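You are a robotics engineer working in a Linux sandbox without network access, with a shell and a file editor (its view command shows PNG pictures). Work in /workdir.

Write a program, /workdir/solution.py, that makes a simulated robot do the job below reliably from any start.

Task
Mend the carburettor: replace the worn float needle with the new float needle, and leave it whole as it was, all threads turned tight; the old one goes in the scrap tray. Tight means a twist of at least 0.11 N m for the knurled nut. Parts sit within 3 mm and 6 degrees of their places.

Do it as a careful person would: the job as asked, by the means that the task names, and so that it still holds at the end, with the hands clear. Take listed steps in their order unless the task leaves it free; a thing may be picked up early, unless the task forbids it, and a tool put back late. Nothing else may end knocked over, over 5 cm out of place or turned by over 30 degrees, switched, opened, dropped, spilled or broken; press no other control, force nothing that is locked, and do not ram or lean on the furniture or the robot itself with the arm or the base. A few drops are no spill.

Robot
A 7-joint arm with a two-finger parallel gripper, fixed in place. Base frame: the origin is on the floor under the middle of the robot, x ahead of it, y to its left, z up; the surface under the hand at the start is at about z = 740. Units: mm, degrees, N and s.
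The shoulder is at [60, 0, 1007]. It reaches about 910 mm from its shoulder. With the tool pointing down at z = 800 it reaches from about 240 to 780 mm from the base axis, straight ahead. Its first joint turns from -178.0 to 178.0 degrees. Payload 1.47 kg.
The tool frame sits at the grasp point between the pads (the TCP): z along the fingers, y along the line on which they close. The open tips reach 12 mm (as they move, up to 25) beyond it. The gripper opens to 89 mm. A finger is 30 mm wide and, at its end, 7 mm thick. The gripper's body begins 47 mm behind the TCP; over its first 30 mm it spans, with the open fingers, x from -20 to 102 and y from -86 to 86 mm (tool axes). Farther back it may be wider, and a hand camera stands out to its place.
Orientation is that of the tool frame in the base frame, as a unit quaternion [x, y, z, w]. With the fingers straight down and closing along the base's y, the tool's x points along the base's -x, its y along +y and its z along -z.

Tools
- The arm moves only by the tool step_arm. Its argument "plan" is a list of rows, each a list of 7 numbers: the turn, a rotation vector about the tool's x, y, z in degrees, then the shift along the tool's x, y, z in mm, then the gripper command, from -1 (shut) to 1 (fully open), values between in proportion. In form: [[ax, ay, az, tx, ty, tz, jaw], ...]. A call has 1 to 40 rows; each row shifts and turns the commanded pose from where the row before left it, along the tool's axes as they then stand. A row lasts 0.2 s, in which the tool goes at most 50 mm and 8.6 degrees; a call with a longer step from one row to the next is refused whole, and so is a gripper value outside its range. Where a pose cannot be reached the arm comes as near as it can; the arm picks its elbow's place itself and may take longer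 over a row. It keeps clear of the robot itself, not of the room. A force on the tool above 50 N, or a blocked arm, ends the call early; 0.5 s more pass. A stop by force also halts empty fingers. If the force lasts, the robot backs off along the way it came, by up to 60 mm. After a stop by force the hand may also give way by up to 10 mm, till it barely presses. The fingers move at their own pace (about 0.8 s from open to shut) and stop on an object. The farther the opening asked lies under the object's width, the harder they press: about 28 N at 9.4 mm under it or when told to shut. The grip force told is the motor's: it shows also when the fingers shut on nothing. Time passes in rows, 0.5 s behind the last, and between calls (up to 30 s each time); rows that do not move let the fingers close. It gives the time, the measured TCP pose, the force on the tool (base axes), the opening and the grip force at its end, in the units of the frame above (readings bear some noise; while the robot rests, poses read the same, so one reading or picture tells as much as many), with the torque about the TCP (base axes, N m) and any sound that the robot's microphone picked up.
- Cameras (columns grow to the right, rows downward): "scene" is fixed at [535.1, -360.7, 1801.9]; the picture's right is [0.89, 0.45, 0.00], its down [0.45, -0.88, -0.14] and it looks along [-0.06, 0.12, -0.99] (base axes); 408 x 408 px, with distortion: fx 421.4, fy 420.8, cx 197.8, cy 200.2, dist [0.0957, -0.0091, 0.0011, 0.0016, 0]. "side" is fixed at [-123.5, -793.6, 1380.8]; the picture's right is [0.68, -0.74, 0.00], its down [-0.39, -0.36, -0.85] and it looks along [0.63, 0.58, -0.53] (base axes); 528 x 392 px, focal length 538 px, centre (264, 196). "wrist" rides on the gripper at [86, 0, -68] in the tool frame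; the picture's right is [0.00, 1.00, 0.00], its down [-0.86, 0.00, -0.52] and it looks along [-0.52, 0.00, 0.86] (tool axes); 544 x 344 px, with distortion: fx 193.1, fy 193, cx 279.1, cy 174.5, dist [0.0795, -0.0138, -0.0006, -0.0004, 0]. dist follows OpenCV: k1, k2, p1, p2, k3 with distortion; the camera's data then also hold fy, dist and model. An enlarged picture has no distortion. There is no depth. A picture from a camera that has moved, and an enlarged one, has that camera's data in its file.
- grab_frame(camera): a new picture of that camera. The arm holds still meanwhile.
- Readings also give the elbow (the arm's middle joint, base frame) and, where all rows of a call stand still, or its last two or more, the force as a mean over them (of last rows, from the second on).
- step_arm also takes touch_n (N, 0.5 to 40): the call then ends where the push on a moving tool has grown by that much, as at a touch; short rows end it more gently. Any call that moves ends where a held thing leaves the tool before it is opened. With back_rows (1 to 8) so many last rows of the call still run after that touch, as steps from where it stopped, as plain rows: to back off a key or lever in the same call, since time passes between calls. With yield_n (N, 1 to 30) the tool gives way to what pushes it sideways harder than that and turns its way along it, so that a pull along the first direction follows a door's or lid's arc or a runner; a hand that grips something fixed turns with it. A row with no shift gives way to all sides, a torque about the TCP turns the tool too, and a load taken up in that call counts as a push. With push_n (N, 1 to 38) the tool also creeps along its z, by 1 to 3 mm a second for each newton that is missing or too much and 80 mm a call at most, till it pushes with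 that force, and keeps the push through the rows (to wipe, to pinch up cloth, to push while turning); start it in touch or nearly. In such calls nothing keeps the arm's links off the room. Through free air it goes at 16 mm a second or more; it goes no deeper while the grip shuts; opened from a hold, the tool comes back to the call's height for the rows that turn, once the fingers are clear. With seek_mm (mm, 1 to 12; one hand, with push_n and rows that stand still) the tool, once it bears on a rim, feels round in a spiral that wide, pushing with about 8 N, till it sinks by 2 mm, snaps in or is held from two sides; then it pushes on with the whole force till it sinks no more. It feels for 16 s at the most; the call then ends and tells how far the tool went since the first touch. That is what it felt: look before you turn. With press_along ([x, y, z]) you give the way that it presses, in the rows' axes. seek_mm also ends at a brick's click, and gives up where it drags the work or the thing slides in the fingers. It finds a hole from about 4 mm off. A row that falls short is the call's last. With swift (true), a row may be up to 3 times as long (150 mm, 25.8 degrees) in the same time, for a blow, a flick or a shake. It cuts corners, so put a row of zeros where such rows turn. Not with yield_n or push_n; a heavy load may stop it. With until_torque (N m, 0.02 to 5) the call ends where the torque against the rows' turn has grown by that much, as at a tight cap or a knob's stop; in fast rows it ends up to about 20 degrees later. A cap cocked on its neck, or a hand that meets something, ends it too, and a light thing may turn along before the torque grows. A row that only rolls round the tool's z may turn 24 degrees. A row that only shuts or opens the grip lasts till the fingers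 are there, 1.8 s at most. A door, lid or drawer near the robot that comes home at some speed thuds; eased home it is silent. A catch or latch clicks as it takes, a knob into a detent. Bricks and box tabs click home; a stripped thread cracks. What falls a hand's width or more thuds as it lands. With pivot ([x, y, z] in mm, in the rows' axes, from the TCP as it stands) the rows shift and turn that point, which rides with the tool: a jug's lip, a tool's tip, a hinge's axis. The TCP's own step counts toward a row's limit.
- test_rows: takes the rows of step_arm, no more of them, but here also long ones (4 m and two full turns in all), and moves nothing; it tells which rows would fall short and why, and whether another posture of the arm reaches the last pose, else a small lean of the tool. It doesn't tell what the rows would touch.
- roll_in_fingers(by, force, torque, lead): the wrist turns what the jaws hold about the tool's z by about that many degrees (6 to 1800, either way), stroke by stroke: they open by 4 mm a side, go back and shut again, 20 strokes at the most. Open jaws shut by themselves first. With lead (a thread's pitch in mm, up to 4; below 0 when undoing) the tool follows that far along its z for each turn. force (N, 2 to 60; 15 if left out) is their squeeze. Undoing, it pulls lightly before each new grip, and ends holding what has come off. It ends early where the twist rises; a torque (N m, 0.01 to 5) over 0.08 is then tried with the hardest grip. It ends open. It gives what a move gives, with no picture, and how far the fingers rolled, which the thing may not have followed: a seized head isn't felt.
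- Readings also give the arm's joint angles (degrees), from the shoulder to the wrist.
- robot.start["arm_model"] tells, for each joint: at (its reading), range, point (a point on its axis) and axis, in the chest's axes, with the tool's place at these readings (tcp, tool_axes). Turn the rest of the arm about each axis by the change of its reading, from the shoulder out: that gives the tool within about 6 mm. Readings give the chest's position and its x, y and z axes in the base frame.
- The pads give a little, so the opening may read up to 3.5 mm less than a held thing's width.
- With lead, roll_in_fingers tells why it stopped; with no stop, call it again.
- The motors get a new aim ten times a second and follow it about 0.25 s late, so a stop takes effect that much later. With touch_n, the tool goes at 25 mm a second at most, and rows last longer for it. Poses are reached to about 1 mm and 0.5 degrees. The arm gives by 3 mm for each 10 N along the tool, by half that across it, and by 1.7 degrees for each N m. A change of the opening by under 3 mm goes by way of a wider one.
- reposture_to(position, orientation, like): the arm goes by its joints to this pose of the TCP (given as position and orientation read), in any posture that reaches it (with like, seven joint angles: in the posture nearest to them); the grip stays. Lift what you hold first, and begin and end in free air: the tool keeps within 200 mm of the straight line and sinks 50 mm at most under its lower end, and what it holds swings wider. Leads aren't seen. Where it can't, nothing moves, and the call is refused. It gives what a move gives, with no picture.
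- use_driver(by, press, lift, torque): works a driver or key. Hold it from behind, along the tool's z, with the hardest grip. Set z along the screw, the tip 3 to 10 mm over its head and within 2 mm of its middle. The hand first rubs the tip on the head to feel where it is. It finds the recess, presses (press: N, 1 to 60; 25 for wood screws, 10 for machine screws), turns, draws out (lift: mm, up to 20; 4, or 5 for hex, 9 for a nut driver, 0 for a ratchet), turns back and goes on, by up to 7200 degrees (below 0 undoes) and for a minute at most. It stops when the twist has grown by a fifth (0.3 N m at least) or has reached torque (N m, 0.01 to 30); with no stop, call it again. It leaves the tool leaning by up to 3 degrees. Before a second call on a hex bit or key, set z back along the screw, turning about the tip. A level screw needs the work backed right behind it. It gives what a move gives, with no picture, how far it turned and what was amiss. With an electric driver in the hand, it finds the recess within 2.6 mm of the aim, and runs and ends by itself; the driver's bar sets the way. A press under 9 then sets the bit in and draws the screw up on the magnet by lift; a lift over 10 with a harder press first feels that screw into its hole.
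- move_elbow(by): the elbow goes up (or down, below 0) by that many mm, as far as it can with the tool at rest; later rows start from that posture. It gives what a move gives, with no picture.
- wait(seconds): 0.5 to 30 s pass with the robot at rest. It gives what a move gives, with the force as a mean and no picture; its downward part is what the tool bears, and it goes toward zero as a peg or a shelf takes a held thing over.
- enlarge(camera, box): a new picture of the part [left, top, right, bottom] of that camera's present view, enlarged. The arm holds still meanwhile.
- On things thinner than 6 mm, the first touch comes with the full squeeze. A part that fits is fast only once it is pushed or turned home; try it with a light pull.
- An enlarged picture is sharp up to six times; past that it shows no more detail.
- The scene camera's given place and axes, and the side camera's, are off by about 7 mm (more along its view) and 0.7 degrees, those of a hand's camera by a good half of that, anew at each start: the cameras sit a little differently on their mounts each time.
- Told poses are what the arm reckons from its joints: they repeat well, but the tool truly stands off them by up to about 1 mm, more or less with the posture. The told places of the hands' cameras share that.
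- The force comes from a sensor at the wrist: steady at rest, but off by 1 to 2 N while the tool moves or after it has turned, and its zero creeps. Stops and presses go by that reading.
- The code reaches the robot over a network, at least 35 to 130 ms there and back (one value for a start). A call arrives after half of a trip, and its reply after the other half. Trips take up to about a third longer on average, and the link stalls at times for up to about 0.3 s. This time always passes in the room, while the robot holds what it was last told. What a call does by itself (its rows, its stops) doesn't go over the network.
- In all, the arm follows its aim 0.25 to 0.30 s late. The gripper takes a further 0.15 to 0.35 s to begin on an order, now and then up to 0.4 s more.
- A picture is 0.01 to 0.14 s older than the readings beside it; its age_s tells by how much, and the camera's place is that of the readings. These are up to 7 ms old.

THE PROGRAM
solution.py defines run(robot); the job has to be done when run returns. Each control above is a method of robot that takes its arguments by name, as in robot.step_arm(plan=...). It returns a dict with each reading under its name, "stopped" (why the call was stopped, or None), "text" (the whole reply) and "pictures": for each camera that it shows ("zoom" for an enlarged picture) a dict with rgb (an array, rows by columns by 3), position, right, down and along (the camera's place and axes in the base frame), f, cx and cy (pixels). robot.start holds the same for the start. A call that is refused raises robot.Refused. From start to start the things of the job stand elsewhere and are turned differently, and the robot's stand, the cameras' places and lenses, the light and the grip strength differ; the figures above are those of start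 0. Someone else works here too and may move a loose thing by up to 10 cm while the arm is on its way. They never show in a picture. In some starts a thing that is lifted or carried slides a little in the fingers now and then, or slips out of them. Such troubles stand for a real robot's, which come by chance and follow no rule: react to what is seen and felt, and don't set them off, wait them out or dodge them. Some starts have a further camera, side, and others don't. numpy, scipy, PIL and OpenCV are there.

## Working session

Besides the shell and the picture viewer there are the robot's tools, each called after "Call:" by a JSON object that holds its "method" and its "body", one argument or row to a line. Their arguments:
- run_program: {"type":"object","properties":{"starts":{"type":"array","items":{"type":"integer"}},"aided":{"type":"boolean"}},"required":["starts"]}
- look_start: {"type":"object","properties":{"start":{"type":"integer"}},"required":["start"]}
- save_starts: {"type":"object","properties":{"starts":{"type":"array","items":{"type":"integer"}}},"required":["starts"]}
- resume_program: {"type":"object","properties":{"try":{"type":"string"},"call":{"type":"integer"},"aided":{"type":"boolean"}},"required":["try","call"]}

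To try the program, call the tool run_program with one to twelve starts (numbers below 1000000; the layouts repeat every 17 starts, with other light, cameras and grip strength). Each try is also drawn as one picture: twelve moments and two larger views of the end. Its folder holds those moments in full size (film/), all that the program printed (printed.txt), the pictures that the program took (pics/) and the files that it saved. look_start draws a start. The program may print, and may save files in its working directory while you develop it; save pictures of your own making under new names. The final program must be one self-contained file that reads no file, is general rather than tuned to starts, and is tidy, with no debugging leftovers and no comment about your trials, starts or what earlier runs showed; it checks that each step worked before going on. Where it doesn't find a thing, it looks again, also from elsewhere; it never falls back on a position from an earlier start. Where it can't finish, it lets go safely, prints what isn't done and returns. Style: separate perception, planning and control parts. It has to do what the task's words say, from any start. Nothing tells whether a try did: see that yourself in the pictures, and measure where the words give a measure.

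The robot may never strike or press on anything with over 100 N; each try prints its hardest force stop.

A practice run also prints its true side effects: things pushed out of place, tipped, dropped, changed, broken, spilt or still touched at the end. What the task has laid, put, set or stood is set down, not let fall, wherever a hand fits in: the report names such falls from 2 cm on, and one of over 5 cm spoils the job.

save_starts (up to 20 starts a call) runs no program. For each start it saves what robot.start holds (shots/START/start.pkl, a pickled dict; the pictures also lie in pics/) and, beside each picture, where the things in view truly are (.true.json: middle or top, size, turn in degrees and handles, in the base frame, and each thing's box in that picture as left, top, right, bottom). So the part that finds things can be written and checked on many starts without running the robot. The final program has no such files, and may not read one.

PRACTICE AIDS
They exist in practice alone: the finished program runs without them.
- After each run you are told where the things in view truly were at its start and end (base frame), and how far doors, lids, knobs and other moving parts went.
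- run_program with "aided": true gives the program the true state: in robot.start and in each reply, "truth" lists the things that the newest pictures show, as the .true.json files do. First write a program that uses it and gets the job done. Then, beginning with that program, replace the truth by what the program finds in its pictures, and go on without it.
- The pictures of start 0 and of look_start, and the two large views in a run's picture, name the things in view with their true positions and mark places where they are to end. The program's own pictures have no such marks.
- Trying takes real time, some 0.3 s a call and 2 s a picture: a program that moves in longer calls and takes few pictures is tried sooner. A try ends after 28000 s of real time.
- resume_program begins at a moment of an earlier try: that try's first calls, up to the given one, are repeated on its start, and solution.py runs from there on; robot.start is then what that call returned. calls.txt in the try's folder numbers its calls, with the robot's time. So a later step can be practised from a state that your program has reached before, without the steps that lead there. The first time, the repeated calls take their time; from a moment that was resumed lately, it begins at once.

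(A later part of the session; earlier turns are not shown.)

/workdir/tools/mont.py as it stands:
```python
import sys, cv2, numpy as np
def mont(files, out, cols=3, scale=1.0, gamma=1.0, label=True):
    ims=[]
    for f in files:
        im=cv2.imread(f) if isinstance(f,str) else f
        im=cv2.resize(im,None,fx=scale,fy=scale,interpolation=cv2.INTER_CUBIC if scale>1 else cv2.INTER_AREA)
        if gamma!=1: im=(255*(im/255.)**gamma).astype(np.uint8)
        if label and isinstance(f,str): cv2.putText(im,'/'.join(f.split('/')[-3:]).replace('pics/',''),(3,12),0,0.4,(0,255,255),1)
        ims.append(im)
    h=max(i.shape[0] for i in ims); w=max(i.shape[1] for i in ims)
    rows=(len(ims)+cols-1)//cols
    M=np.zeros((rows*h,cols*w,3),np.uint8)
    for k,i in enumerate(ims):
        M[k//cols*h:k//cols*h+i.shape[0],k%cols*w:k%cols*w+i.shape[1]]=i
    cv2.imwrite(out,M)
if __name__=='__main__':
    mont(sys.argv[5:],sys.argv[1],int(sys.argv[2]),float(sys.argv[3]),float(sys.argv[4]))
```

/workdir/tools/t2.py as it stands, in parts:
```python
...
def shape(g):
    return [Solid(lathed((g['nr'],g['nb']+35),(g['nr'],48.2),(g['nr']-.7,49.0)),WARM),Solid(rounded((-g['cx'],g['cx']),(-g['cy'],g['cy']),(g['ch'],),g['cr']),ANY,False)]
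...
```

```bash
cd /workdir && sed -n 280,345p runs/052_start293/calls.txt | awk '{printf "%s:%s:%s  ",$1,$2,$4}'; echo; cat runs/052_start293/printed.txt | head; ls runs/052_start293/pics | grep png | awk -F_ '$1>330' | tr '\n' ' '; cat tools/pk.py | head -40
```

```text
280:530.4:step_arm  281:531.2:step_arm  282:532.4:step_arm  283:534.7:step_arm  284:534.8:enlarge  285:539.2:step_arm  286:539.3:enlarge  287:547.3:step_arm  288:547.3:grab_frame  289:547.8:enlarge  290:547.9:enlarge  291:549.9:step_arm  292:550.0:enlarge  293:550.0:enlarge  294:550.1:enlarge  295:550.1:enlarge  296:551.8:step_arm  297:551.8:enlarge  298:551.9:enlarge  299:551.9:enlarge  300:552.0:enlarge  301:557.9:step_arm  302:559.3:move_elbow  303:559.4:enlarge  304:563.3:step_arm  305:563.3:enlarge  306:569.0:step_arm  307:569.0:enlarge  308:573.5:step_arm  309:574.6:move_elbow  310:575.5:move_elbow  311:575.6:enlarge  312:583.8:step_arm  313:583.8:enlarge  314:587.7:step_arm  315:587.7:enlarge  316:591.4:step_arm  317:591.5:enlarge  318:595.2:step_arm  319:595.2:enlarge  320:601.4:step_arm  321:601.5:enlarge  322:605.1:step_arm  323:605.2:enlarge  324:613.3:step_arm  325:613.4:enlarge  326:618.3:step_arm  327:618.3:enlarge  328:621.2:step_arm  329:621.3:enlarge  330:626.9:step_arm  331:627.0:enlarge  332:629.2:step_arm  333:629.3:enlarge  334:635.2:step_arm  335:635.3:enlarge  336:639.0:step_arm  337:639.0:enlarge  338:645.4:step_arm  339:645.5:enlarge  340:649.4:step_arm  341:649.4:enlarge  342:655.5:step_arm  343:655.5:grab_frame  344:656.0:enlarge  345:656.1:enlarge  
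Trying again: the arm stopped: stopped in row 13: the held thing left the tool; the commanded pose is now the measured one.
Stopped: the chamber is nowhere to be seen. Not done: put the chamber back; screw the nut tight.
331_zoom.png 332_zoom.png 334_zoom.png 335_zoom.png 336_zoom.png 337_zoom.png 340_zoom.png 341_zoom.png 342_zoom.png 343_zoom.png 346_zoom.png 348_zoom.png 350_zoom.png 354_zoom.png 357_zoom.png 359_zoom.png 361_zoom.png 363_zoom.png 365_zoom.png 367_zoom.png 369_zoom.png 372_zoom.png 374_zoom.png 376_zoom.png 378_zoom.png 380_zoom.png 382_zoom.png 384_zoom.png 386_zoom.png 389_wrist.png 390_zoom.png 391_zoom.png 393_zoom.png 394_zoom.png 395_zoom.png 396_zoom.png 398_zoom.png 399_zoom.png 400_zoom.png 401_zoom.png 403_zoom.png 407_zoom.png 410_wrist.png 411_zoom.png 412_zoom.png 414_zoom.png 415_zoom.png 416_zoom.png 417_zoom.png 419_zoom.png 420_zoom.png 421_zoom.png 422_zoom.png 427_zoom.png 429_zoom.png 432_wrist.png 433_zoom.png 434_zoom.png 436_zoom.png 437_zoom.png 438_zoom.png 439_zoom.png 441_zoom.png 442_zoom.png 443_zoom.png 444_zoom.png 448_zoom.png 450_zoom.png 452_zoom.png 455_zoom.png 457_zoom.png 459_zoom.png 461_wrist.png 462_zoom.png 463_zoom.png 465_zoom.png 466_zoom.png 467_zoom.png 468_zoom.png 470_zoom.png 471_zoom.png 472_zoom.png 473_zoom.png 477_zoom.png 481_zoom.png 485_zoom.png 490_zoom.png 494_zoom.png 496_wrist.png 497_zoom.png 498_zoom.png 500_zoom.png 501_zoom.png 502_zoom.png 503_zoom.png 505_zoom.png 506_zoom.png 507_zoom.png 508_zoom.png 510_zoom.png 512_zoom.png 514_zoom.png 517_zoom.png 519_zoom.png 521_zoom.png import glob,pickle,sys,cv2,numpy as np
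sys.path.insert(0,'/workdir/tools')
from mont import mont
exec(''.join(open(f).read() for f in sorted(glob.glob('/workdir/src/*.py'))))
np.set_printoptions(precision=2,suppress=True,linewidth=200)
def load(f):
    d=pickle.load(open(f,'rb')); v=View(dict(right=[1,0,0],down=[0,1,0],along=[0,0,1],position=[0,0,0],rgb=d['rgb'],f=1,cx=0,cy=0)); v.__dict__.update(d); v.name=f; return v
def bgr(v,g=0.8,label=True):
    im=(255*(v.rgb[...,::-1]/255.)**g).astype(np.uint8)
    if label: cv2.putText(im,v.name.replace('/workdir/','').replace('runs/','').replace('.pkl',''),(3,12),0,0.45,(0,255,255),1)
    return im
def tpose(t): return upright((*t['centre'][:2],t['foot_top_z'][0]),t['yaw'])
def draw(v,solids,pose,im=None,col=(0,0,255),k=1):
    if im is None: im=cv2.resize(bgr(v),None,fx=k,fy=k,interpolation=cv2.INTER_CUBIC)
    r=rim_of(v,solids,pose,4)
    for p in r.pixels: cv2.circle(im,tuple(np.rint(((p+.5)*k-.5)*8).astype(int)),int(2*k+2),col,-1,cv2.LINE_AA,3)
    return im
def views(s,tag): return [load(f) for f in sorted(glob.glob(f'/workdir/v/s{s}/d*_{tag}.pkl'))]
def truth(s): return load(sorted(glob.glob(f'/workdir/v/s{s}/d*.pkl'))[-1]).truth
def carb_of(s):
    c=truth(s)['float chamber']; return upright((*c['centre'][:2],740),c['yaw'])
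if __name__=='__main__':
    mont([bgr(load(f)) for f in sys.argv[4:]],sys.argv[1],int(sys.argv[2]),float(sys.argv[3]))
```

```bash
cd /workdir && sed -n 255,287p runs/052_start293/calls.txt | awk '{printf "%s:%s:%s  ",$1,$2,$4}'; echo; cat tools/mont.py; python3 - <<'E'
import sys,glob,cv2
sys.path.insert(0,'tools')
from mont import mont
fs=[f for f in sorted(glob.glob('runs/052_start293/pics/*.png')) if 312<=int(f.split('/')[-1][:3])<=365]
ims=[]
for f in fs:
    im=cv2.imread(f); im=cv2.resize(im,(260,int(260*im.shape[0]/im.shape[1]))); cv2.putText(im,f.split('/')[-1],(3,12),0,0.45,(0,255,255),1); ims.append(im)
mont(ims,'/tmp/m.png',6,1.0)
E
```

```text
255:483.5:step_arm  256:485.3:step_arm  257:489.6:step_arm  258:489.7:enlarge  259:490.6:step_arm  260:491.4:step_arm  261:495.8:step_arm  262:497.7:step_arm  263:498.9:step_arm  264:500.4:step_arm  265:502.8:step_arm  266:502.9:enlarge  267:506.6:step_arm  268:506.6:enlarge  269:510.9:step_arm  270:511.8:move_elbow  271:512.7:move_elbow  272:512.8:enlarge  273:516.4:step_arm  274:516.5:enlarge  275:518.5:step_arm  276:521.4:step_arm  277:524.1:step_arm  278:525.5:step_arm  279:527.3:step_arm  280:530.4:step_arm  281:531.2:step_arm  282:532.4:step_arm  283:534.7:step_arm  284:534.8:enlarge  285:539.2:step_arm  286:539.3:enlarge  287:547.3:step_arm  
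import sys, cv2, numpy as np
def mont(files, out, cols=3, scale=1.0, gamma=1.0, label=True):
    ims=[]
    for f in files:
        im=cv2.imread(f) if isinstance(f,str) else f
        im=cv2.resize(im,None,fx=scale,fy=scale,interpolation=cv2.INTER_CUBIC if scale>1 else cv2.INTER_AREA)
        if gamma!=1: im=(255*(im/255.)**gamma).astype(np.uint8)
        if label and isinstance(f,str): cv2.putText(im,'/'.join(f.split('/')[-3:]).replace('pics/',''),(3,12),0,0.4,(0,255,255),1)
        ims.append(im)
    h=max(i.shape[0] for i in ims); w=max(i.shape[1] for i in ims)
    rows=(len(ims)+cols-1)//cols
    M=np.zeros((rows*h,cols*w,3),np.uint8)
    for k,i in enumerate(ims):
        M[k//cols*h:k//cols*h+i.shape[0],k%cols*w:k%cols*w+i.shape[1]]=i
    cv2.imwrite(out,M)
if __name__=='__main__':
    mont(sys.argv[5:],sys.argv[1],int(sys.argv[2]),float(sys.argv[3]),float(sys.argv[4]))
```

View /tmp/m.png

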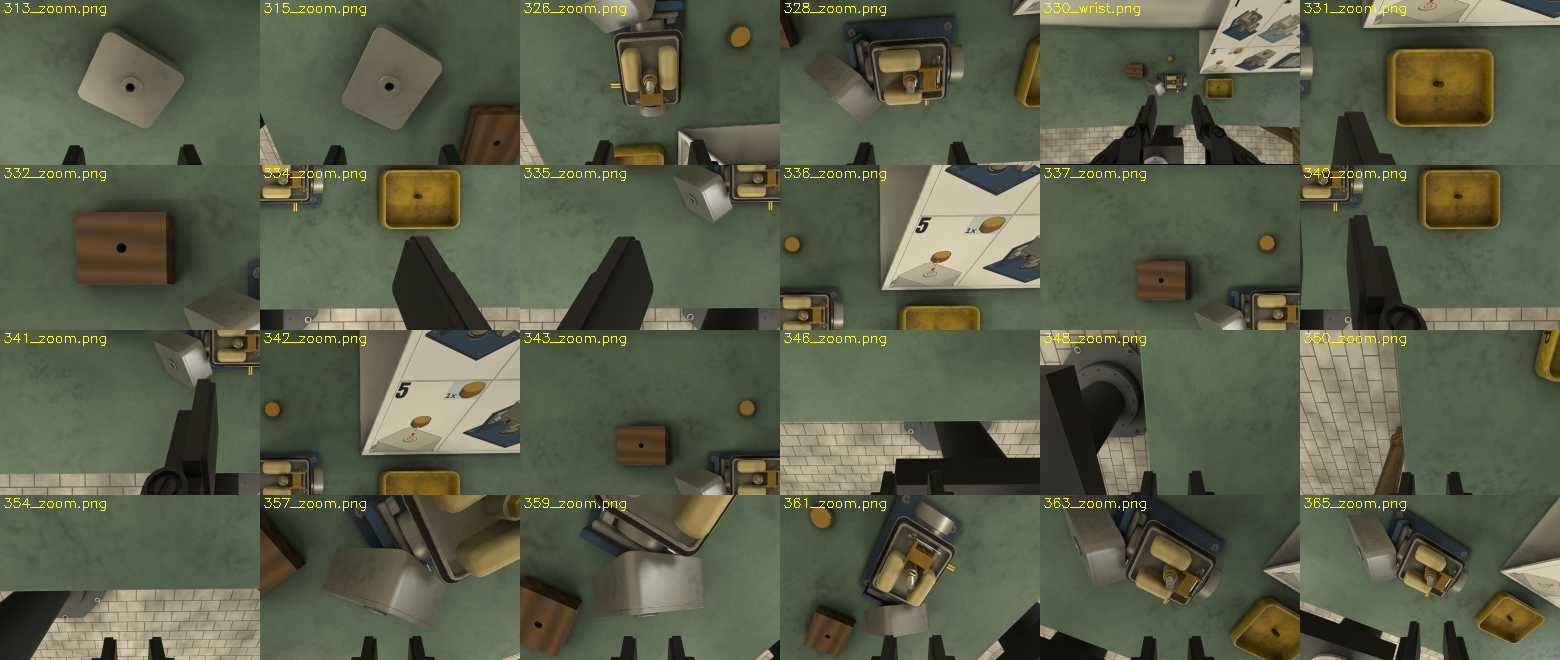

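```bash
cd /workdir && cat src/30_perception.py src/31_plan.py
```

```text
# ======================================================================================================
# Perception
# ======================================================================================================

def bench_tint(tints):
    """The bench's tint near each pixel.  The light shifts it, mostly between warm and cool, and unevenly."""
    sample = tints[::4, ::4].astype(float)
    cast = np.broadcast_to(BENCH_TINT, sample.shape)
    for radius, window, inertia in ((0.15, 273, 0.02), (0.12, 273, 0.02), (0.09, 273, 0.02), (0.09, 41, 0.1),
                                    (0.07, 41, 0.1)):
        near = np.linalg.norm((sample - cast) @ [[1, 0.5], [1, -0.5]], axis=2, keepdims=True) < radius
        means = cv2.blur(np.dstack([near * sample, near]), (window, window))
        cast = (means[..., :2] + inertia * cast) / (means[..., 2:] + inertia)
    return cv2.resize(cast, tints.shape[1::-1])


class View:
    """One picture, with the pose of the camera that took it."""

    def __init__(self, picture, pose=None):
        axes = np.column_stack([picture["right"], picture["down"], picture["along"]])
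        self.pose = rigid(axes, picture["position"]) if pose is None else pose
        self.rgb = np.asarray(picture["rgb"])
        self.size = np.array(self.rgb.shape[1::-1])
        self.focal = np.array([picture["f"], picture.get("fy", picture["f"])])
        self.centre = np.array([picture["cx"], picture["cy"]]) - 0.5
        self.dist = np.array(picture.get("dist", np.zeros(5)), float)
        self.hand, self.opening = None, None

    def project(self, points):
        local = (np.asarray(points, float) - self.pose[:3, 3]) @ self.pose[:3, :3]
        depth = np.maximum(local[..., 2], 1e-3)
        x, y = np.clip(local[..., 0] / depth, -2, 2), np.clip(local[..., 1] / depth, -1.5, 1.5)
        k1, k2, p1, p2, _ = self.dist
        r2 = x * x + y * y
        radial = 1 + k1 * r2 + k2 * r2 * r2
        return self.centre + self.focal * np.stack([x * radial + 2 * p1 * x * y + p2 * (r2 + 2 * x * x),
                                                    y * radial + 2 * p2 * x * y + p1 * (r2 + 2 * y * y)], -1)

    def shows(self, pixels, border=0):
        return ((pixels >= border) & (pixels <= self.size - 1 - border)).all(-1)

    def lookup(self, image, pixels):
        """The image's values at these pixels."""
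        at = np.clip(np.rint(pixels).astype(int), 0, self.size - 1)
        return image[at[..., 1], at[..., 0]]

    def mask(self, outlines, grow=0):
        """The pixels inside the convex hulls of these sets of pixels."""
        image = np.zeros(self.size[::-1], np.uint8)
        for pixels in outlines:
            cv2.fillConvexPoly(image, cv2.convexHull(np.rint(8 * pixels).astype(np.int32)), 1, shift=3)
        return cv2.dilate(image, np.ones((2 * grow + 1,) * 2, np.uint8)) > 0

    @cached_property
    def logs(self):
        """Logarithms of the colours: light and shade add the same to all three."""
        return np.log(cv2.GaussianBlur(self.rgb.astype(np.float32), (0, 0), 0.7) + 6)

    @cached_property
    def materials(self):
        """For each pixel, how much its tint looks like each material's."""
        tints = self.logs[..., ::2] - self.logs[..., 1:2]
        gaps = np.linalg.norm((tints - bench_tint(tints))[:, :, None] - np.array(list(TINTS.values())), axis=3)
        weights = np.exp(-gaps / 0.03) + 1e-30
        return (weights / weights.sum(2, keepdims=True)).astype(np.float32)

    @cached_property
    def hidden(self):
        """The pixels that the hand's own fingers cover."""
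        if self.hand is None:
            return self.mask([])
        outlines = [self.project(carry(self.hand, solid.corners)) for solid in finger_shape(self.opening)]
        return self.mask(outlines, 3)

    def cover(self, solids):
        """Leaves out the pixels behind these sets of corners."""
        self.hidden = self.hidden | self.mask(map(self.project, solids))

    def pixels_per_mm(self, point):
        return self.focal[0] / max((point - self.pose[:3, 3]) @ self.pose[:3, 2], 1.0)


class Eyes:
    """Takes pictures, and knows how the hand camera truly sits on the hand."""

    def __init__(self, robot, arm):
        self.robot, self.arm = robot, arm
        self.first = robot.start["pictures"]
        self.mount = inverse(arm.pose) @ View(self.first["wrist"]).pose
        self.first_views = [self.view_of(camera, picture) for camera, picture in self.first.items()]

    def view_of(self, camera, picture):
        if camera != "wrist":
            return View(picture)
        view = View(picture, self.arm.pose @ self.mount)
        view.hand, view.opening = self.arm.pose, self.arm.opening
        return view

    def picture(self, camera="wrist"):
        return self.view_of(camera, self.robot.grab_frame(camera=camera)["pictures"][camera])

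    def close_up(self, point, radius, camera="wrist"):
        """An enlarged picture of what lies within `radius` of the point."""
        whole = self.view_of(camera, self.first[camera])
        corners = whole.project(point + radius * np.vstack([whole.pose[:3, :2].T, -whole.pose[:3, :2].T]))
        half = whole.size * np.clip(((corners.max(0) - corners.min(0)) / whole.size).max(), 1 / 6, 1) / 2
        centre = np.clip(whole.project(point), half, whole.size - half)
        window = [int(round(edge)) for edge in (*(centre - half), *(centre + half))]
        return self.view_of(camera, self.robot.enlarge(camera=camera, box=window)["pictures"]["zoom"])

    def calibrate(self):
        """Finds the hand camera's true place on the hand from its pictures of the fingers."""
        sights = []
        for opening in (8, 40, 70):
            self.arm.set_opening(opening)
            view = self.close_up(carry(self.arm.pose, (5, 0, 12)), max(22, 0.36 * opening + 12))
            view.hand = None
            sights.append((view, moved(inverse(self.mount), finger_shape(self.arm.opening, DARK))))
        camera = sights[0][0].pose
        fit = fit_outline(sights, camera, (12, 12, 16, 0, 0, 0), camera[:3, :3])
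        fit = fit_outline(sights, fit.pose, (1, 1, 1, 0.1, 0.1, 0.1), camera[:3, :3])
        if fit.support < 0.4:
            raise Mishap("the fingers do not show clearly")
        self.mount = self.mount @ inverse(fit.pose) @ camera


# ---- Searching the bench, seen from straight above ---------------------------------------------------

Match = namedtuple("Match", "pose score")


def brim_height(corners):
    """The height of a solid's outline as it is seen from far above."""
    seen = (corners[:, :2] - corners[:, :2].mean(0)) * (1 + 1e-4 * corners[:, 2:])
    return corners[cv2.convexHull(seen.astype(np.float32), returnPoints=False)[:, 0], 2].mean()


class Plan:
    """A square of the bench, with the materials that some views show over each of its cells."""

    def __init__(self, views, centre, radius, cell, ground="bench"):
        ticks = np.arange(-radius, radius + cell / 2, cell)
        self.views, self.cell, self.ground = views, cell, ground
        self.grid = np.stack(np.meshgrid(centre[0] + ticks, centre[1] + ticks), -1)
        self.levels = {}

    def points(self, height):
        return np.dstack([self.grid, np.full(self.grid.shape[:2], height)])

    def layer(self, material, height):
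        """How much the cells look like the material at this height; zero where no view shows them."""
        height = round(height / self.cell) * self.cell
        if height not in self.levels:
            total, count = 0.0, 0
            for view in self.views:
                pixels = view.project(self.points(height))
                seen = (view.shows(pixels) & ~view.lookup(view.hidden, pixels))[..., None]
                total, count = total + seen * view.lookup(view.materials, pixels), count + seen
            self.levels[height] = (total / np.maximum(count, 1)).astype(np.float32)
        return self.levels[height][..., list(TINTS).index(material)]

    def stencil(self, outlines, half):
        """The cells round the origin that the outlines cover."""
        image = np.zeros((8 * half + 4,) * 2, np.uint8)
        for corners in outlines:
            cells = np.rint(8 * (4 * (corners[:, :2] / self.cell + half) + 1.5)).astype(np.int32)
            cv2.fillConvexPoly(image, cv2.convexHull(cells), 255, shift=3)
        return cv2.resize(image, (2 * half + 1,) * 2, interpolation=cv2.INTER_AREA).astype(np.float32) / 255

    def mean_under(self, stencil, layer):
        return cv2.filter2D(layer, -1, stencil / stencil.sum(), borderType=cv2.BORDER_CONSTANT)

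    def likeness(self, solids, floor):
        """For each cell, how much it looks as if the solids stood there, with free ground round them."""
        solids = sorted((solid for solid in solids if solid.material), key=lambda solid: -solid.corners[:, 2].max())
        if not solids:
            return np.zeros(self.grid.shape[:2])
        extent = max(np.abs(solid.corners[:, :2]).max() for solid in solids)
        band = int(np.ceil(np.clip(extent / 3, 4, 14) / self.cell))
        half = int(extent / self.cell) + band + 2
        brush = cv2.getStructuringElement(cv2.MORPH_ELLIPSE, (2 * band + 1,) * 2)
        covered, scores = self.stencil([], half), []
        for material in dict.fromkeys(solid.material for solid in solids):
            own = [solid.corners for solid in solids if solid.material == material]
            inside = self.stencil(own, half)
            shown = inside * (1 - covered)
            if shown.sum() > 0.2 * inside.sum():
                layer = self.layer(material, floor + brim_height(own[0]))
                scores.append(self.mean_under(shown, layer)
                              - self.mean_under(cv2.dilate(inside, brush) - inside, layer))
            covered = np.maximum(covered, inside)
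        free = self.mean_under(cv2.dilate(covered, brush) - covered, self.layer(self.ground, floor))
        return np.maximum(np.mean(scores, 0), 0) * (0.4 + 0.6 * free)

    def search(self, solids, attitudes, floor=BENCH, count=1, apart=25.0, allowed=True):
        """The places that look most like the solids in one of these attitudes, best first."""
        maps = np.array([self.likeness(moved(attitude, solids), floor) for attitude in attitudes])
        best, matches = maps.max(0) * allowed, []
        for _ in range(count):
            cell = np.unravel_index(best.argmax(), best.shape)
            attitude = attitudes[maps[:, cell[0], cell[1]].argmax()]
            matches.append(Match(shift(*self.grid[cell], floor) @ attitude, float(best[cell])))
            best = best * (np.linalg.norm(self.grid - self.grid[cell], axis=2) > apart)
        return matches

    def bench(self):
        """The bench as a strip: a pose on its middle line with y toward the wall, and its half width."""
        green = (self.layer("bench", BENCH) > 0.7).astype(np.uint8)
        cells = self.points(BENCH)[cv2.morphologyEx(green, cv2.MORPH_OPEN, np.ones((5, 5), np.uint8)) > 0]
        if not len(cells):
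            raise Mishap("the bench is not to be seen")
        middle = cells.mean(0)
        frames = [upright(middle, bearing(middle) + yaw) for yaw in np.arange(-180.0, 0.0)]
        spans = [np.percentile((cells - middle) @ frame[:3, 1], (0.2, 99.8)) for frame in frames]
        frame, span = min(zip(frames, spans), key=lambda pair: np.ptp(pair[1]))
        return frame @ shift(y=span.mean()), np.ptp(span) / 2

    def footprint(self, corners, attitudes, allowed):
        """Where a big thing stands of which only the near edges show: free bench ends at its outline."""
        half = int(np.linalg.norm(corners[:, :2], axis=1).max() / self.cell) + 5
        brush, free, maps = np.ones((7, 7), np.uint8), self.layer("bench", BENCH), []
        for attitude in attitudes:
            inside = self.stencil([carry(attitude, corners)], half)
            maps.append(self.mean_under(cv2.dilate(inside, brush) - inside, free) - self.mean_under(inside, free)
                        - self.mean_under(inside - cv2.erode(inside, brush), free))
        maps = np.array(maps) * allowed
        index, *cell = np.unravel_index(maps.argmax(), maps.shape)
        return Match(shift(*self.grid[tuple(cell)], BENCH) @ attitudes[index], float(maps.max()))


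def all_round(rest=np.eye(4), step=15, span=360):
    return [turn("z", yaw) @ rest for yaw in np.arange(0, span, step)]
```

```bash
cd /workdir && cat src/40_planning.py src/54_handler.py
```

```text
# ======================================================================================================
# Planning
# ======================================================================================================

TOUCHING = 0.8      # how far a planned pose may reach into a surface that is found by touch


class Kinematics:
    """The arm's postures with the elbow up."""

    def __init__(self, start):
        model = start["arm_model"]
        chest = rigid(np.array(start["chest axes"]).T, start["chest position"])
        self.readings = np.array(model["at"])
        self.limits = np.array(model["range"])
        self.points = carry(chest, model["point"])
        self.axes = np.array(model["axis"]) @ chest[:3, :3].T
        self.axes /= np.linalg.norm(self.axes, axis=1, keepdims=True)
        self.tool = rigid(Rotation.from_quat(start["orientation"]).as_matrix(), start["position"])

    def forward(self, joints):
        """The tool's pose, and a point on each joint's axis and its direction."""
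        turns = Rotation.from_rotvec(self.axes * (joints - self.readings)[:, None], degrees=True).as_matrix()
        rotation, offset, points, axes = np.eye(3), np.zeros(3), [], []
        for point, axis, step in zip(self.points, self.axes, turns):
            points.append(rotation @ point + offset)
            axes.append(rotation @ axis)
            rotation = rotation @ step
            offset = points[-1] - rotation @ point
        return rigid(rotation, offset) @ self.tool, np.array(points), np.array(axes)

    def posture(self, pose, margin=15.0):
        """Joint angles that reach the pose with a margin to their ends and with a bent elbow, or None."""
        azimuth = bearing(carry(pose, (0, 0, -200)) - SHOULDER)
        joints = np.array([azimuth, 10, 0, 90, 0, 80, wrap(azimuth - hand_angles(pose)[0])])
        free = [0, 1, 3, 4, 5, 6]
        for _ in range(30):
            tool, points, axes = self.forward(joints)
            twist = Rotation.from_matrix(pose[:3, :3] @ tool[:3, :3].T).as_rotvec()
            error = np.r_[pose[:3, 3] - tool[:3, 3], 200 * twist]
            if np.linalg.norm(error) < 1:
                joints[6] = wrap(joints[6])
                room = np.minimum(joints - self.limits[:, 0], self.limits[:, 1] - joints)
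                usable = min(room.min(), 3 * (joints[3] - 31), joints[5] - 2) > margin
                return joints if usable else None
            jacobian = np.c_[np.cross(axes, tool[:3, 3] - points), 200 * axes][free].T
            step = np.linalg.solve(jacobian.T @ jacobian + 100 * np.eye(6), jacobian.T @ error)
            joints[free] += np.degrees(step) * min(1.0, 0.4 / np.abs(step).max())
        return None

    def reaches(self, pose):
        return self.posture(pose, 3.0) is not None

    def ceiling(self, pose, step=20.0):
        """How high the hand can rise from this pose."""
        while pose[2, 3] < BENCH + 400 and self.reaches(shift(z=step) @ pose):
            pose = shift(z=step) @ pose
        return pose[2, 3]


@lru_cache(maxsize=None)
def hand_cloud(opening):
    """Points on the hand (tool frame), and the room that each is to keep round itself."""
    half, tip = opening / 2, tip_reach(opening)
    knuckle = (54 + 0.8 * half, -38 - 0.62 * half)
    link = np.vstack([np.linspace((half + 19, tip - 46), knuckle, 7), np.linspace(knuckle, (50, -110), 7),
                      [np.subtract(knuckle, (0, 12))]])
    finger = [(rounded((-16, 16), (tip - 16, tip), (half, half + 7), 2.7)[:, [0, 2, 1]], 0.0),
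              (skin(box((-14, 14), (half, half + 7), (tip - 12, tip)), 4), 0.0),
              (skin(box((-16, 16), (half, half + 7), (tip - 45, tip - 8)), 7), 0.6),
              (skin(box((-8, 8), (half + 7, half + 14), (tip - 45, tip - 10)), 7), 0.6),
              (skin(box((-15, 15), (half, half + 19), (-55, tip - 43)), 11), 2.0),
              (np.array([(x, y, z) for x in (-8, 8) for y, z in link]), 2.0)]
    pieces = [(points * (1, side, 1), margin) for points, margin in finger for side in (-1, 1)]
    pieces += [(skin(box((-23, 30), (-52, 52), (-140, -50)), 14), 4.0),
               (skin(box((-57, -25), (-17, 17), (-125, -80)), 12), 4.0),
               (skin(box((77, 107), (-17, 17), (-105, -63)), 12), 4.0),
               (skin(box((30, 90), (-10, 10), (-160, -95)), 20), 4.0),
               (skin(box((-40, 40), (-40, 40), (-290, -140)), 27), 10.0)]
    return (np.vstack([points for points, _ in pieces]),
            np.concatenate([np.full(len(points), margin) for points, margin in pieces]))


def underside(pose, opening):
    """The height of the hand's lowest point."""
    cloud, margins = hand_cloud(round(opening))
    return float((cloud @ pose[2, :3] + pose[2, 3] - margins).min())


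class Obstacle:
    """A convex solid, grown by a margin for what is unsure about its place; finger tips may touch its top."""

    def __init__(self, corners, margin):
        faces = np.unique(ConvexHull(corners).equations.round(4), axis=0)
        self.normals = faces[:, :3]
        self.offsets = faces[:, 3:] - np.where(faces[:, 2:3] > 0.99, -TOUCHING, margin)

    def heights(self, points):
        return self.normals @ np.atleast_2d(points).T + self.offsets

    def hides(self, eye, points):
        """Whether the line from the eye to each point passes through the solid."""
        near, far = self.heights(eye), self.heights(points)
        crossing = near / np.where(near == far, 1e-9, near - far)
        enter = np.where(near > 0, np.where(far > 0, 2.0, crossing), 0.0).max(0)
        leave = np.where((near <= 0) & (far > 0), crossing, 1.0).min(0)
        return enter < leave


def is_over(thing, pose, points, inset=0.0):
    """Whether the points lie over the upright thing."""
    offsets = carry(inverse(pose), points) - thing.middle
    return (np.abs(offsets) < np.ptp(thing.corners, axis=0) / 2 - inset)[..., :2].all(-1)


Ground = namedtuple("Ground", "height material pose bears")     # `bears` tells which points lie over it


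class Room:
    """What stands on and round the bench, and where that leaves room for the hand."""

    def __init__(self, kinematics):
        self.kinematics = kinematics
        self.poses, self.obstacles = {}, {}
        self.bumps = []         # poses of the hand at which it met something that it had not seen
        self.misses = []        # places at which the fingers did not find a part that had been seen there
        self.hazards = []       # solids in which a missing part may lie
        self.floor = BENCH
        self.bench, self.half_width = UPRIGHT, np.inf

    def put(self, thing, pose, margin=1.0):
        self.poses[thing] = pose
        self.obstacles[thing] = [Obstacle(carry(pose, corners), margin) for corners in thing.bulk]

    def remove(self, thing):
        self.poses.pop(thing, None)
        self.obstacles.pop(thing, None)

    def beware(self, top):
        """Keeps the hand out of the room under a point."""
        self.hazards.append(Obstacle(top + lathed((60, -150), (60, 0), count=8), 1.0))

    def lose(self, thing, pose):
        """Guesses where a part is that has dropped from a pose.  A big one may be perched on the carburettor."""
        below = upright((*pose[:2, 3], self.floor), yaw_of(pose))
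        self.put(thing, self.home(thing) if is_over(CARB, self.poses[CARB], place_of(pose)) else below, 8)
        if thing.period:
            self.beware(carry(self.poses[CARB], (0, 0, 145)))

    def home(self, thing):
        return self.poses[CARB] @ thing.home

    def at_home(self, thing, pose, within=8.0):
        return np.linalg.norm(carry(pose, thing.middle) - carry(self.home(thing), thing.middle)) < within

    def seated(self, thing, pose):
        """The part's exact place on the carburettor, if a pose that was seen is close to it; else that pose."""
        seats = (seat for seat in thing.twins(self.home(thing), 360) if self.at_home(thing, pose, 2.5)
                 and (angle_between(seat, pose) < 4.5 if thing.period else is_upright(pose)))
        return next(seats, pose)

    def is_fitted(self, thing):
        """Whether the part was last seen sitting properly on the carburettor."""
        return thing in self.poses and self.at_home(thing, self.poses[thing], 1e-6)

    def ledges(self, thing):
        """The tops of other things on which a part can lie."""
        return [Ground(pose[2, 3] + other.ledge[0], other.ledge[1], pose, partial(is_over, other, pose))
                for other, pose in self.poses.items()
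                if other.ledge and other is not thing and is_upright(pose) and thing.radius < 1.5 * other.radius]

    def ground(self, thing, pose):
        """What a part at rest lies on."""
        middle, bottom = carry(pose, thing.middle), carry(pose, thing.corners)[:, 2].min()
        bench = Ground(self.floor, "bench", self.bench, partial(self.on_bench, inset=thing.radius / 3))
        ledges = [ledge for ledge in self.ledges(thing) if ledge.bears(middle) and bottom > ledge.height - 3]
        return max(ledges, key=lambda ledge: ledge.height, default=bench)

    def overhangs(self):
        """The corners of the solids that can hide a part on the foot plate."""
        things = [CARB, CHAMBER] if self.is_fitted(CHAMBER) else [CARB]
        solids = [carry(self.poses[thing], corners) for thing in things for corners in thing.bulk]
        lowest = (-np.inf, -np.inf, self.floor + 22)
        return [np.maximum(corners, lowest) for corners in solids if corners[:, 2].max() > lowest[2]]

    def solids(self, ignore):
        return [solid for thing, solids in self.obstacles.items() if thing not in ignore for solid in solids]

    def distances(self, points, ignore=()):
        flat, nearest = np.reshape(points, (-1, 3)), 500.0
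        for solid in self.solids(ignore):
            nearest = np.minimum(nearest, solid.heights(flat).max(0))
        return np.broadcast_to(nearest, len(flat)).reshape(np.shape(points)[:-1])

    def gap_to(self, thing, points):
        return self.distances(points, [other for other in self.poses if other is not thing])

    def in_sight(self, eye, points, ignore=()):
        flat = np.reshape(points, (-1, 3))
        hidden = np.zeros(len(flat), bool)
        for solid in self.solids(ignore):
            hidden |= solid.hides(eye, flat)
        return ~hidden.reshape(np.shape(points)[:-1])

    def on_bench(self, points, inset):
        """Whether the points lie over the stretch of the bench where the work is."""
        return (np.abs(carry(inverse(self.bench), points)[..., :2]) < (480, self.half_width - inset)).all(-1)

    def over_bench(self, pose, opening):
        return underside(pose, opening) > self.floor - TOUCHING

    def clearance(self, pose, opening, ignore=(), caution=1.0):
        """The least room left round the hand, beyond `caution` times the room that it is to keep."""
        if not self.over_bench(pose, opening):
            return -np.inf
        cloud, margins = hand_cloud(round(opening))
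        cloud = carry(pose, cloud)
        gaps = np.min([self.distances(cloud, ignore), *(solid.heights(cloud).max(0) for solid in self.hazards)], 0)
        return float((gaps - caution * margins).min())

    def is_open_above(self, pose, opening, ignore):
        return all(self.clearance(shift(z=rise) @ pose, opening, ignore) >= 0 for rise in (15, 30, 45, 60))

    def is_barred(self, pose):
        """Whether the hand has more than once met something unseen on its way to this pose."""
        return sum(distance(pose, bump) < 6 and angle_between(pose, bump) < 15 for bump in self.bumps) > 1

    def is_decoy(self, thing, pose):
        """Whether the fingers have more than once missed a loose part that seemed to lie here."""
        middle = carry(pose, thing.middle)
        return sum(np.linalg.norm(middle - miss) < 10 for miss in self.misses) > 1 and not self.at_home(thing, pose)

    def allows(self, pose, opening, ignore=(), caution=1.0):
        return self.clearance(pose, opening, ignore, caution) >= 0 and self.kinematics.posture(pose) is not None


class Handler:
    """Takes parts up and puts them down."""
    SEATED = 2.3        # a part that stops no farther over its place than this is in it
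    SLIDE = 10.0        # how far a part may slide toward the finger tips on its way
    PECKS = ((0, 0), (1.3, 0), (-1.3, 0), (0, 1.3), (0, -1.3),
             (-0.9, -0.9), (0.9, 0.9), (-0.9, 0.9), (0.9, -0.9), (2.6, 0), (-2.6, 0))

    def __init__(self, arm, eyes, room, pilot):
        self.arm, self.eyes, self.room, self.pilot = arm, eyes, room, pilot
        self.thing, self.grip = None, None

    def landing(self, thing, pose):
        """The height at which the open finger tips land round a part."""
        if self.room.at_home(thing, pose):
            return self.room.poses[CARB][2, 3] + thing.posts
        return self.room.ground(thing, pose).height

    def headroom(self, thing, pose):
        """How far over this pose a part is carried."""
        return thing.draw if self.room.at_home(thing, pose) else APPROACH

    def holds(self, grip):
        return abs(self.arm.opening - grip.width + 1) < 3.5 and self.arm.grip_force > 8

    def squeeze(self, thing, grip):
        self.arm.set_opening(max(grip.width - 12, 0))
        if not self.holds(grip):
            self.room.misses.append(carry(self.arm.pose @ inverse(grip.frame), thing.middle))
            raise Mishap(f"the fingers have not closed on the {thing.name}")

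    def land(self, thing, hand, on_tips=True):
        """Creeps to a pose beside a part; by touch where the finger tips have to land."""
        if not on_tips:
            self.arm.feel(hand, stride=3.0)
        elif not self.arm.feel(shift(z=3) @ hand, stride=3.0):
            self.arm.feel(shift(z=-3) @ hand, 2.0, 0.8)
        if distance(self.arm.pose, hand) > 3.5:
            self.room.bumps.append(hand)
            raise Mishap(f"the fingers met something on their way to the {thing.name}")

    def reach_for(self, thing, pose, grip):
        """Brings the open fingers round the part."""
        hand = pose @ grip.frame
        self.pilot.set_opening(grip.gap)
        self.pilot.travel([hand @ shift(z=-APPROACH)])
        self.land(thing, hand, underside(hand, grip.gap) < self.landing(thing, pose) + 1.5)

    def lift(self, thing, grip, goal):
        if self.arm.feel(goal, 12.0, 5.0):
            raise Mishap(f"the {thing.name} is caught")
        self.thing, self.grip = thing, grip
        self.room.remove(thing)

    def take(self, thing, pose, grip):
        """Grips a part and raises it; from under an overhang it is drawn out along the fingers."""
        self.reach_for(thing, pose, grip)
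        self.squeeze(thing, grip)
        hand = self.arm.aim
        if hand[2, 2] > -0.98 and not self.room.is_open_above(hand, grip.width, [thing]):
            self.lift(thing, grip, hand @ shift(z=-APPROACH))
        else:
            self.lift(thing, grip, shift(z=self.headroom(thing, pose)) @ hand)

    def held_pose(self):
        return self.arm.pose @ inverse(self.grip.frame)

    def check_hold(self, goal, play=(1.8, 1.8, 2.5)):
        """Looks at the held part.  A big one that has slid is used as it now lies; the needle is taken afresh."""
        thing, grip = self.thing, self.grip
        if not self.holds(grip):
            raise Mishap(f"the {thing.name} has slipped")
        if thing in NEEDLES and not self.room.at_home(thing, goal):
            return
        view = self.eyes.close_up(carry(self.held_pose(), thing.middle), thing.radius + 12)
        if thing is NEW_NEEDLE:
            if grip.rank == 0 and tip_astray(view, self.held_pose()) > 1.6:
                raise Mishap("the new needle has slid in the fingers")
            return
        slide = slide_in_hand(view, thing, self.held_pose())
        self.grip = grip._replace(frame=grip.frame @ shift(*-slide * (np.abs(slide) > play)))

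    def hover(self, goal):
        """Carries the held part to over its goal."""
        over = shift(z=self.headroom(self.thing, goal)) @ goal
        load = carry(inverse(self.grip.frame), skin(self.thing.corners, 8))
        self.pilot.travel([over @ self.grip.frame], np.vstack([load, load + (0, 0, self.SLIDE)]))
        self.check_hold(goal)
        if distance(self.arm.aim, over @ self.grip.frame) > 1:
            self.arm.go(over @ self.grip.frame, stride=10.0)

    def lower(self, goal):
        """Lowers the held part till it touches; tells how far short of the goal that was."""
        arm, hand = self.arm, goal @ self.grip.frame
        if not arm.feel(shift(z=4) @ hand, stride=3.0) and not arm.feel(shift(z=-10) @ hand, stride=1.0):
            raise Mishap(f"there is nothing under the {self.thing.name}")
        return arm.pose[2, 3] - hand[2, 3]

    def seat(self, goal):
        """Lowers the held part into its place on the carburettor.

        If it ends too high, it may have slid in the fingers; else it has caught, and is tried a little to each side.
        """
        for peck in self.PECKS:
            aside = shift(*self.arm.pose[:3, :2] @ peck) @ goal
            self.arm.go(at_height(aside @ self.grip.frame, self.arm.aim[2, 3]), stride=3.0)
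            if self.lower(aside) > self.SEATED and self.thing not in NEEDLES:
                self.check_hold(goal, (1.8, 1.8, 1.2))
            short = self.held_pose()[2, 3] - goal[2, 3]
            if short < self.SEATED:
                return
            if short > 25:
                break
            self.arm.go(shift(z=4) @ self.arm.aim, stride=3.0)
        raise Mishap(f"the {self.thing.name} does not go into its place")

    def put(self, goal, leeway=12.0):
        """Carries the held part to its goal, sets it down by touch, at most `leeway` too high, and lets go."""
        arm, thing = self.arm, self.thing
        self.hover(goal)
        if self.room.at_home(thing, goal):
            self.seat(goal)
            rise = self.landing(thing, goal) + 1.2 - underside(arm.aim, self.grip.gap)
            if rise > 0:
                arm.go(shift(z=rise) @ arm.aim)
        elif self.lower(goal) > leeway:
            self.room.bumps.append(arm.aim)
            raise Mishap(f"something is in the way of the {thing.name}")
        self.room.put(thing, goal)
        self.release(self.grip.gap)

    def release(self, gap):
        self.thing = None
        self.arm.set_opening(gap)
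        self.arm.back_off(APPROACH)

    def shove(self, thing, move):
        """Feels for the ground behind a part, and pushes the part along with the finger tips."""
        arm = self.arm
        self.pilot.set_opening(NEARLY_SHUT)
        self.pilot.travel([shift(z=APPROACH) @ move.start])
        self.land(thing, move.start)
        arm.go(shift(z=1.3) @ arm.aim)
        arm.feel(shift(*move.way) @ arm.aim, 4.0, 2.0)
        arm.go(shift(*-move.way / 15) @ arm.aim, shift(z=APPROACH) @ arm.aim, stride=10.0)
        self.room.put(thing, move.goal, 8)

    def carry_out(self, thing, move):
        if isinstance(move, Shove):
            return self.shove(thing, move)
        self.take(thing, move.source, move.grip)
        self.put(move.goal)

    def set_aside(self, **options):
        """Sets the held part down on the open bench, resting much as it hangs."""
        room, thing, grip, pose = self.room, self.thing, self.grip, self.held_pose()
        for rest in nearest_rests(thing, pose):
            for place in sorted(free_places(room, thing, rest), key=lambda place: angle_between(place, pose) // 45):
                hand = place @ grip.frame
                hand = shift(z=np.clip(room.floor - underside(hand, grip.width), 0, 8)) @ hand
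                if is_level(room, hand, grip) and room.allows(hand, grip.gap, caution=2.5):
                    return self.put(place, **options)
        raise Trouble(f"there is no room to set the {thing.name} down")

    def recover(self):
        """After a mishap: ends with empty, open fingers clear of the work."""
        arm, thing = self.arm, self.thing
        if thing and self.holds(self.grip):
            arm.go(at_height(arm.aim, arm.aim[2, 3] + 45), stride=10.0)
            return self.set_aside(leeway=np.inf)
        if thing:
            self.room.lose(thing, self.held_pose())
        self.release(max(arm.opening + 10, 20) if arm.grip_force > 8 else arm.opening)


class Wrench:
    """Turns the nut on its stud, stroke by stroke."""
    PITCH = 1.0
    THREAD = 6.0        # how far over its seat the nut meets the stud's thread
    SNUG, TIGHT = 0.09, 0.125       # N m

    def __init__(self, arm, room, handler):
        self.arm, self.room, self.handler = arm, room, handler
        self.grip = NUT.grips[0]
        self.seat = place_of(room.home(NUT) @ self.grip.frame)
        self.low, self.high = turning_range(room, room.home(NUT) @ self.grip.frame, self.grip.gap, [NUT])
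        self.lead = self.PITCH * (self.high - self.low) / 360

    def hand(self, yaw, rise):
        return hand_pose(self.seat + (0, 0, rise), yaw)

    def nut(self, yaw, rise):
        return self.hand(yaw, rise) @ inverse(self.grip.frame)

    def roll(self, start, end, rise, swing=18.5, **stops):
        poses = [self.hand(yaw, rise) for yaw in np.linspace(start, end, 3)]
        return self.arm.follow(poses, swing=swing, **stops)

    def regrip(self, yaw, rise):
        """Lets go, turns to the yaw and grips again."""
        middle = (self.low + self.high) / 2
        self.arm.set_opening(self.grip.gap)
        if self.roll(middle + wrap(self.arm.yaw - middle), yaw, rise):
            raise Mishap("the hand met something as it turned back")
        self.handler.squeeze(NUT, self.grip)

    def holds_fast(self):
        """Pulls lightly on the nut."""
        return self.arm.feel(shift(z=4) @ self.arm.aim, 4.0, 1.0)

    def undo(self):
        """Unscrews the nut and ends holding it over the stud."""
        self.handler.reach_for(NUT, self.nut(self.low, 0), self.grip)
        self.handler.squeeze(NUT, self.grip)
        for rise in np.arange(0, 2 * self.THREAD, self.lead):
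            if self.roll(self.low, self.high, rise):
                raise Mishap("the hand met something as it undid the nut")
            if not self.holds_fast():
                return self.handler.lift(NUT, self.grip, shift(z=NUT.draw - rise) @ self.arm.aim)
            self.regrip(self.low, rise + self.lead)
        raise Trouble("the nut does not come off")

    def start_thread(self):
        """Sets the held nut on the stud and turns it till the thread holds it."""
        handler, goal = self.handler, self.nut(self.high, self.THREAD)
        handler.hover(goal)
        handler.seat(goal)
        on_stud = self.arm.aim @ inverse(handler.grip.frame)
        self.arm.go(*(shift(z=-0.8) @ on_stud @ turn("z", yaw) @ handler.grip.frame
                      for yaw in np.linspace(0, self.low - self.high, 13)), swing=18.5)
        if not self.holds_fast():
            raise Mishap("the nut has not taken the thread")
        handler.thing = None
        self.room.put(NUT, self.room.home(NUT))

    def do_up(self):
        """Screws the nut down till it stops and then as hard as the fingers can; tells the twist by a slow turn."""
        rise = min(self.arm.pose[2, 3] - self.seat[2], self.THREAD)
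        for _ in range(int(2 * self.THREAD / self.lead)):
            self.regrip(self.high, rise)
            rise = max(rise - self.lead, 0.0)
            if self.roll(self.high, self.low, rise + self.lead / 2, until_torque=self.SNUG):
                self.regrip(self.high, rise)
                self.roll(self.high, self.high - 30, rise, 3.0)
                self.regrip(self.high, rise)
                if self.roll(self.high, self.high - 30, rise, 3.0, until_torque=self.TIGHT):
                    return self.handler.release(self.grip.gap)
        raise Trouble("the nut does not come tight")
```

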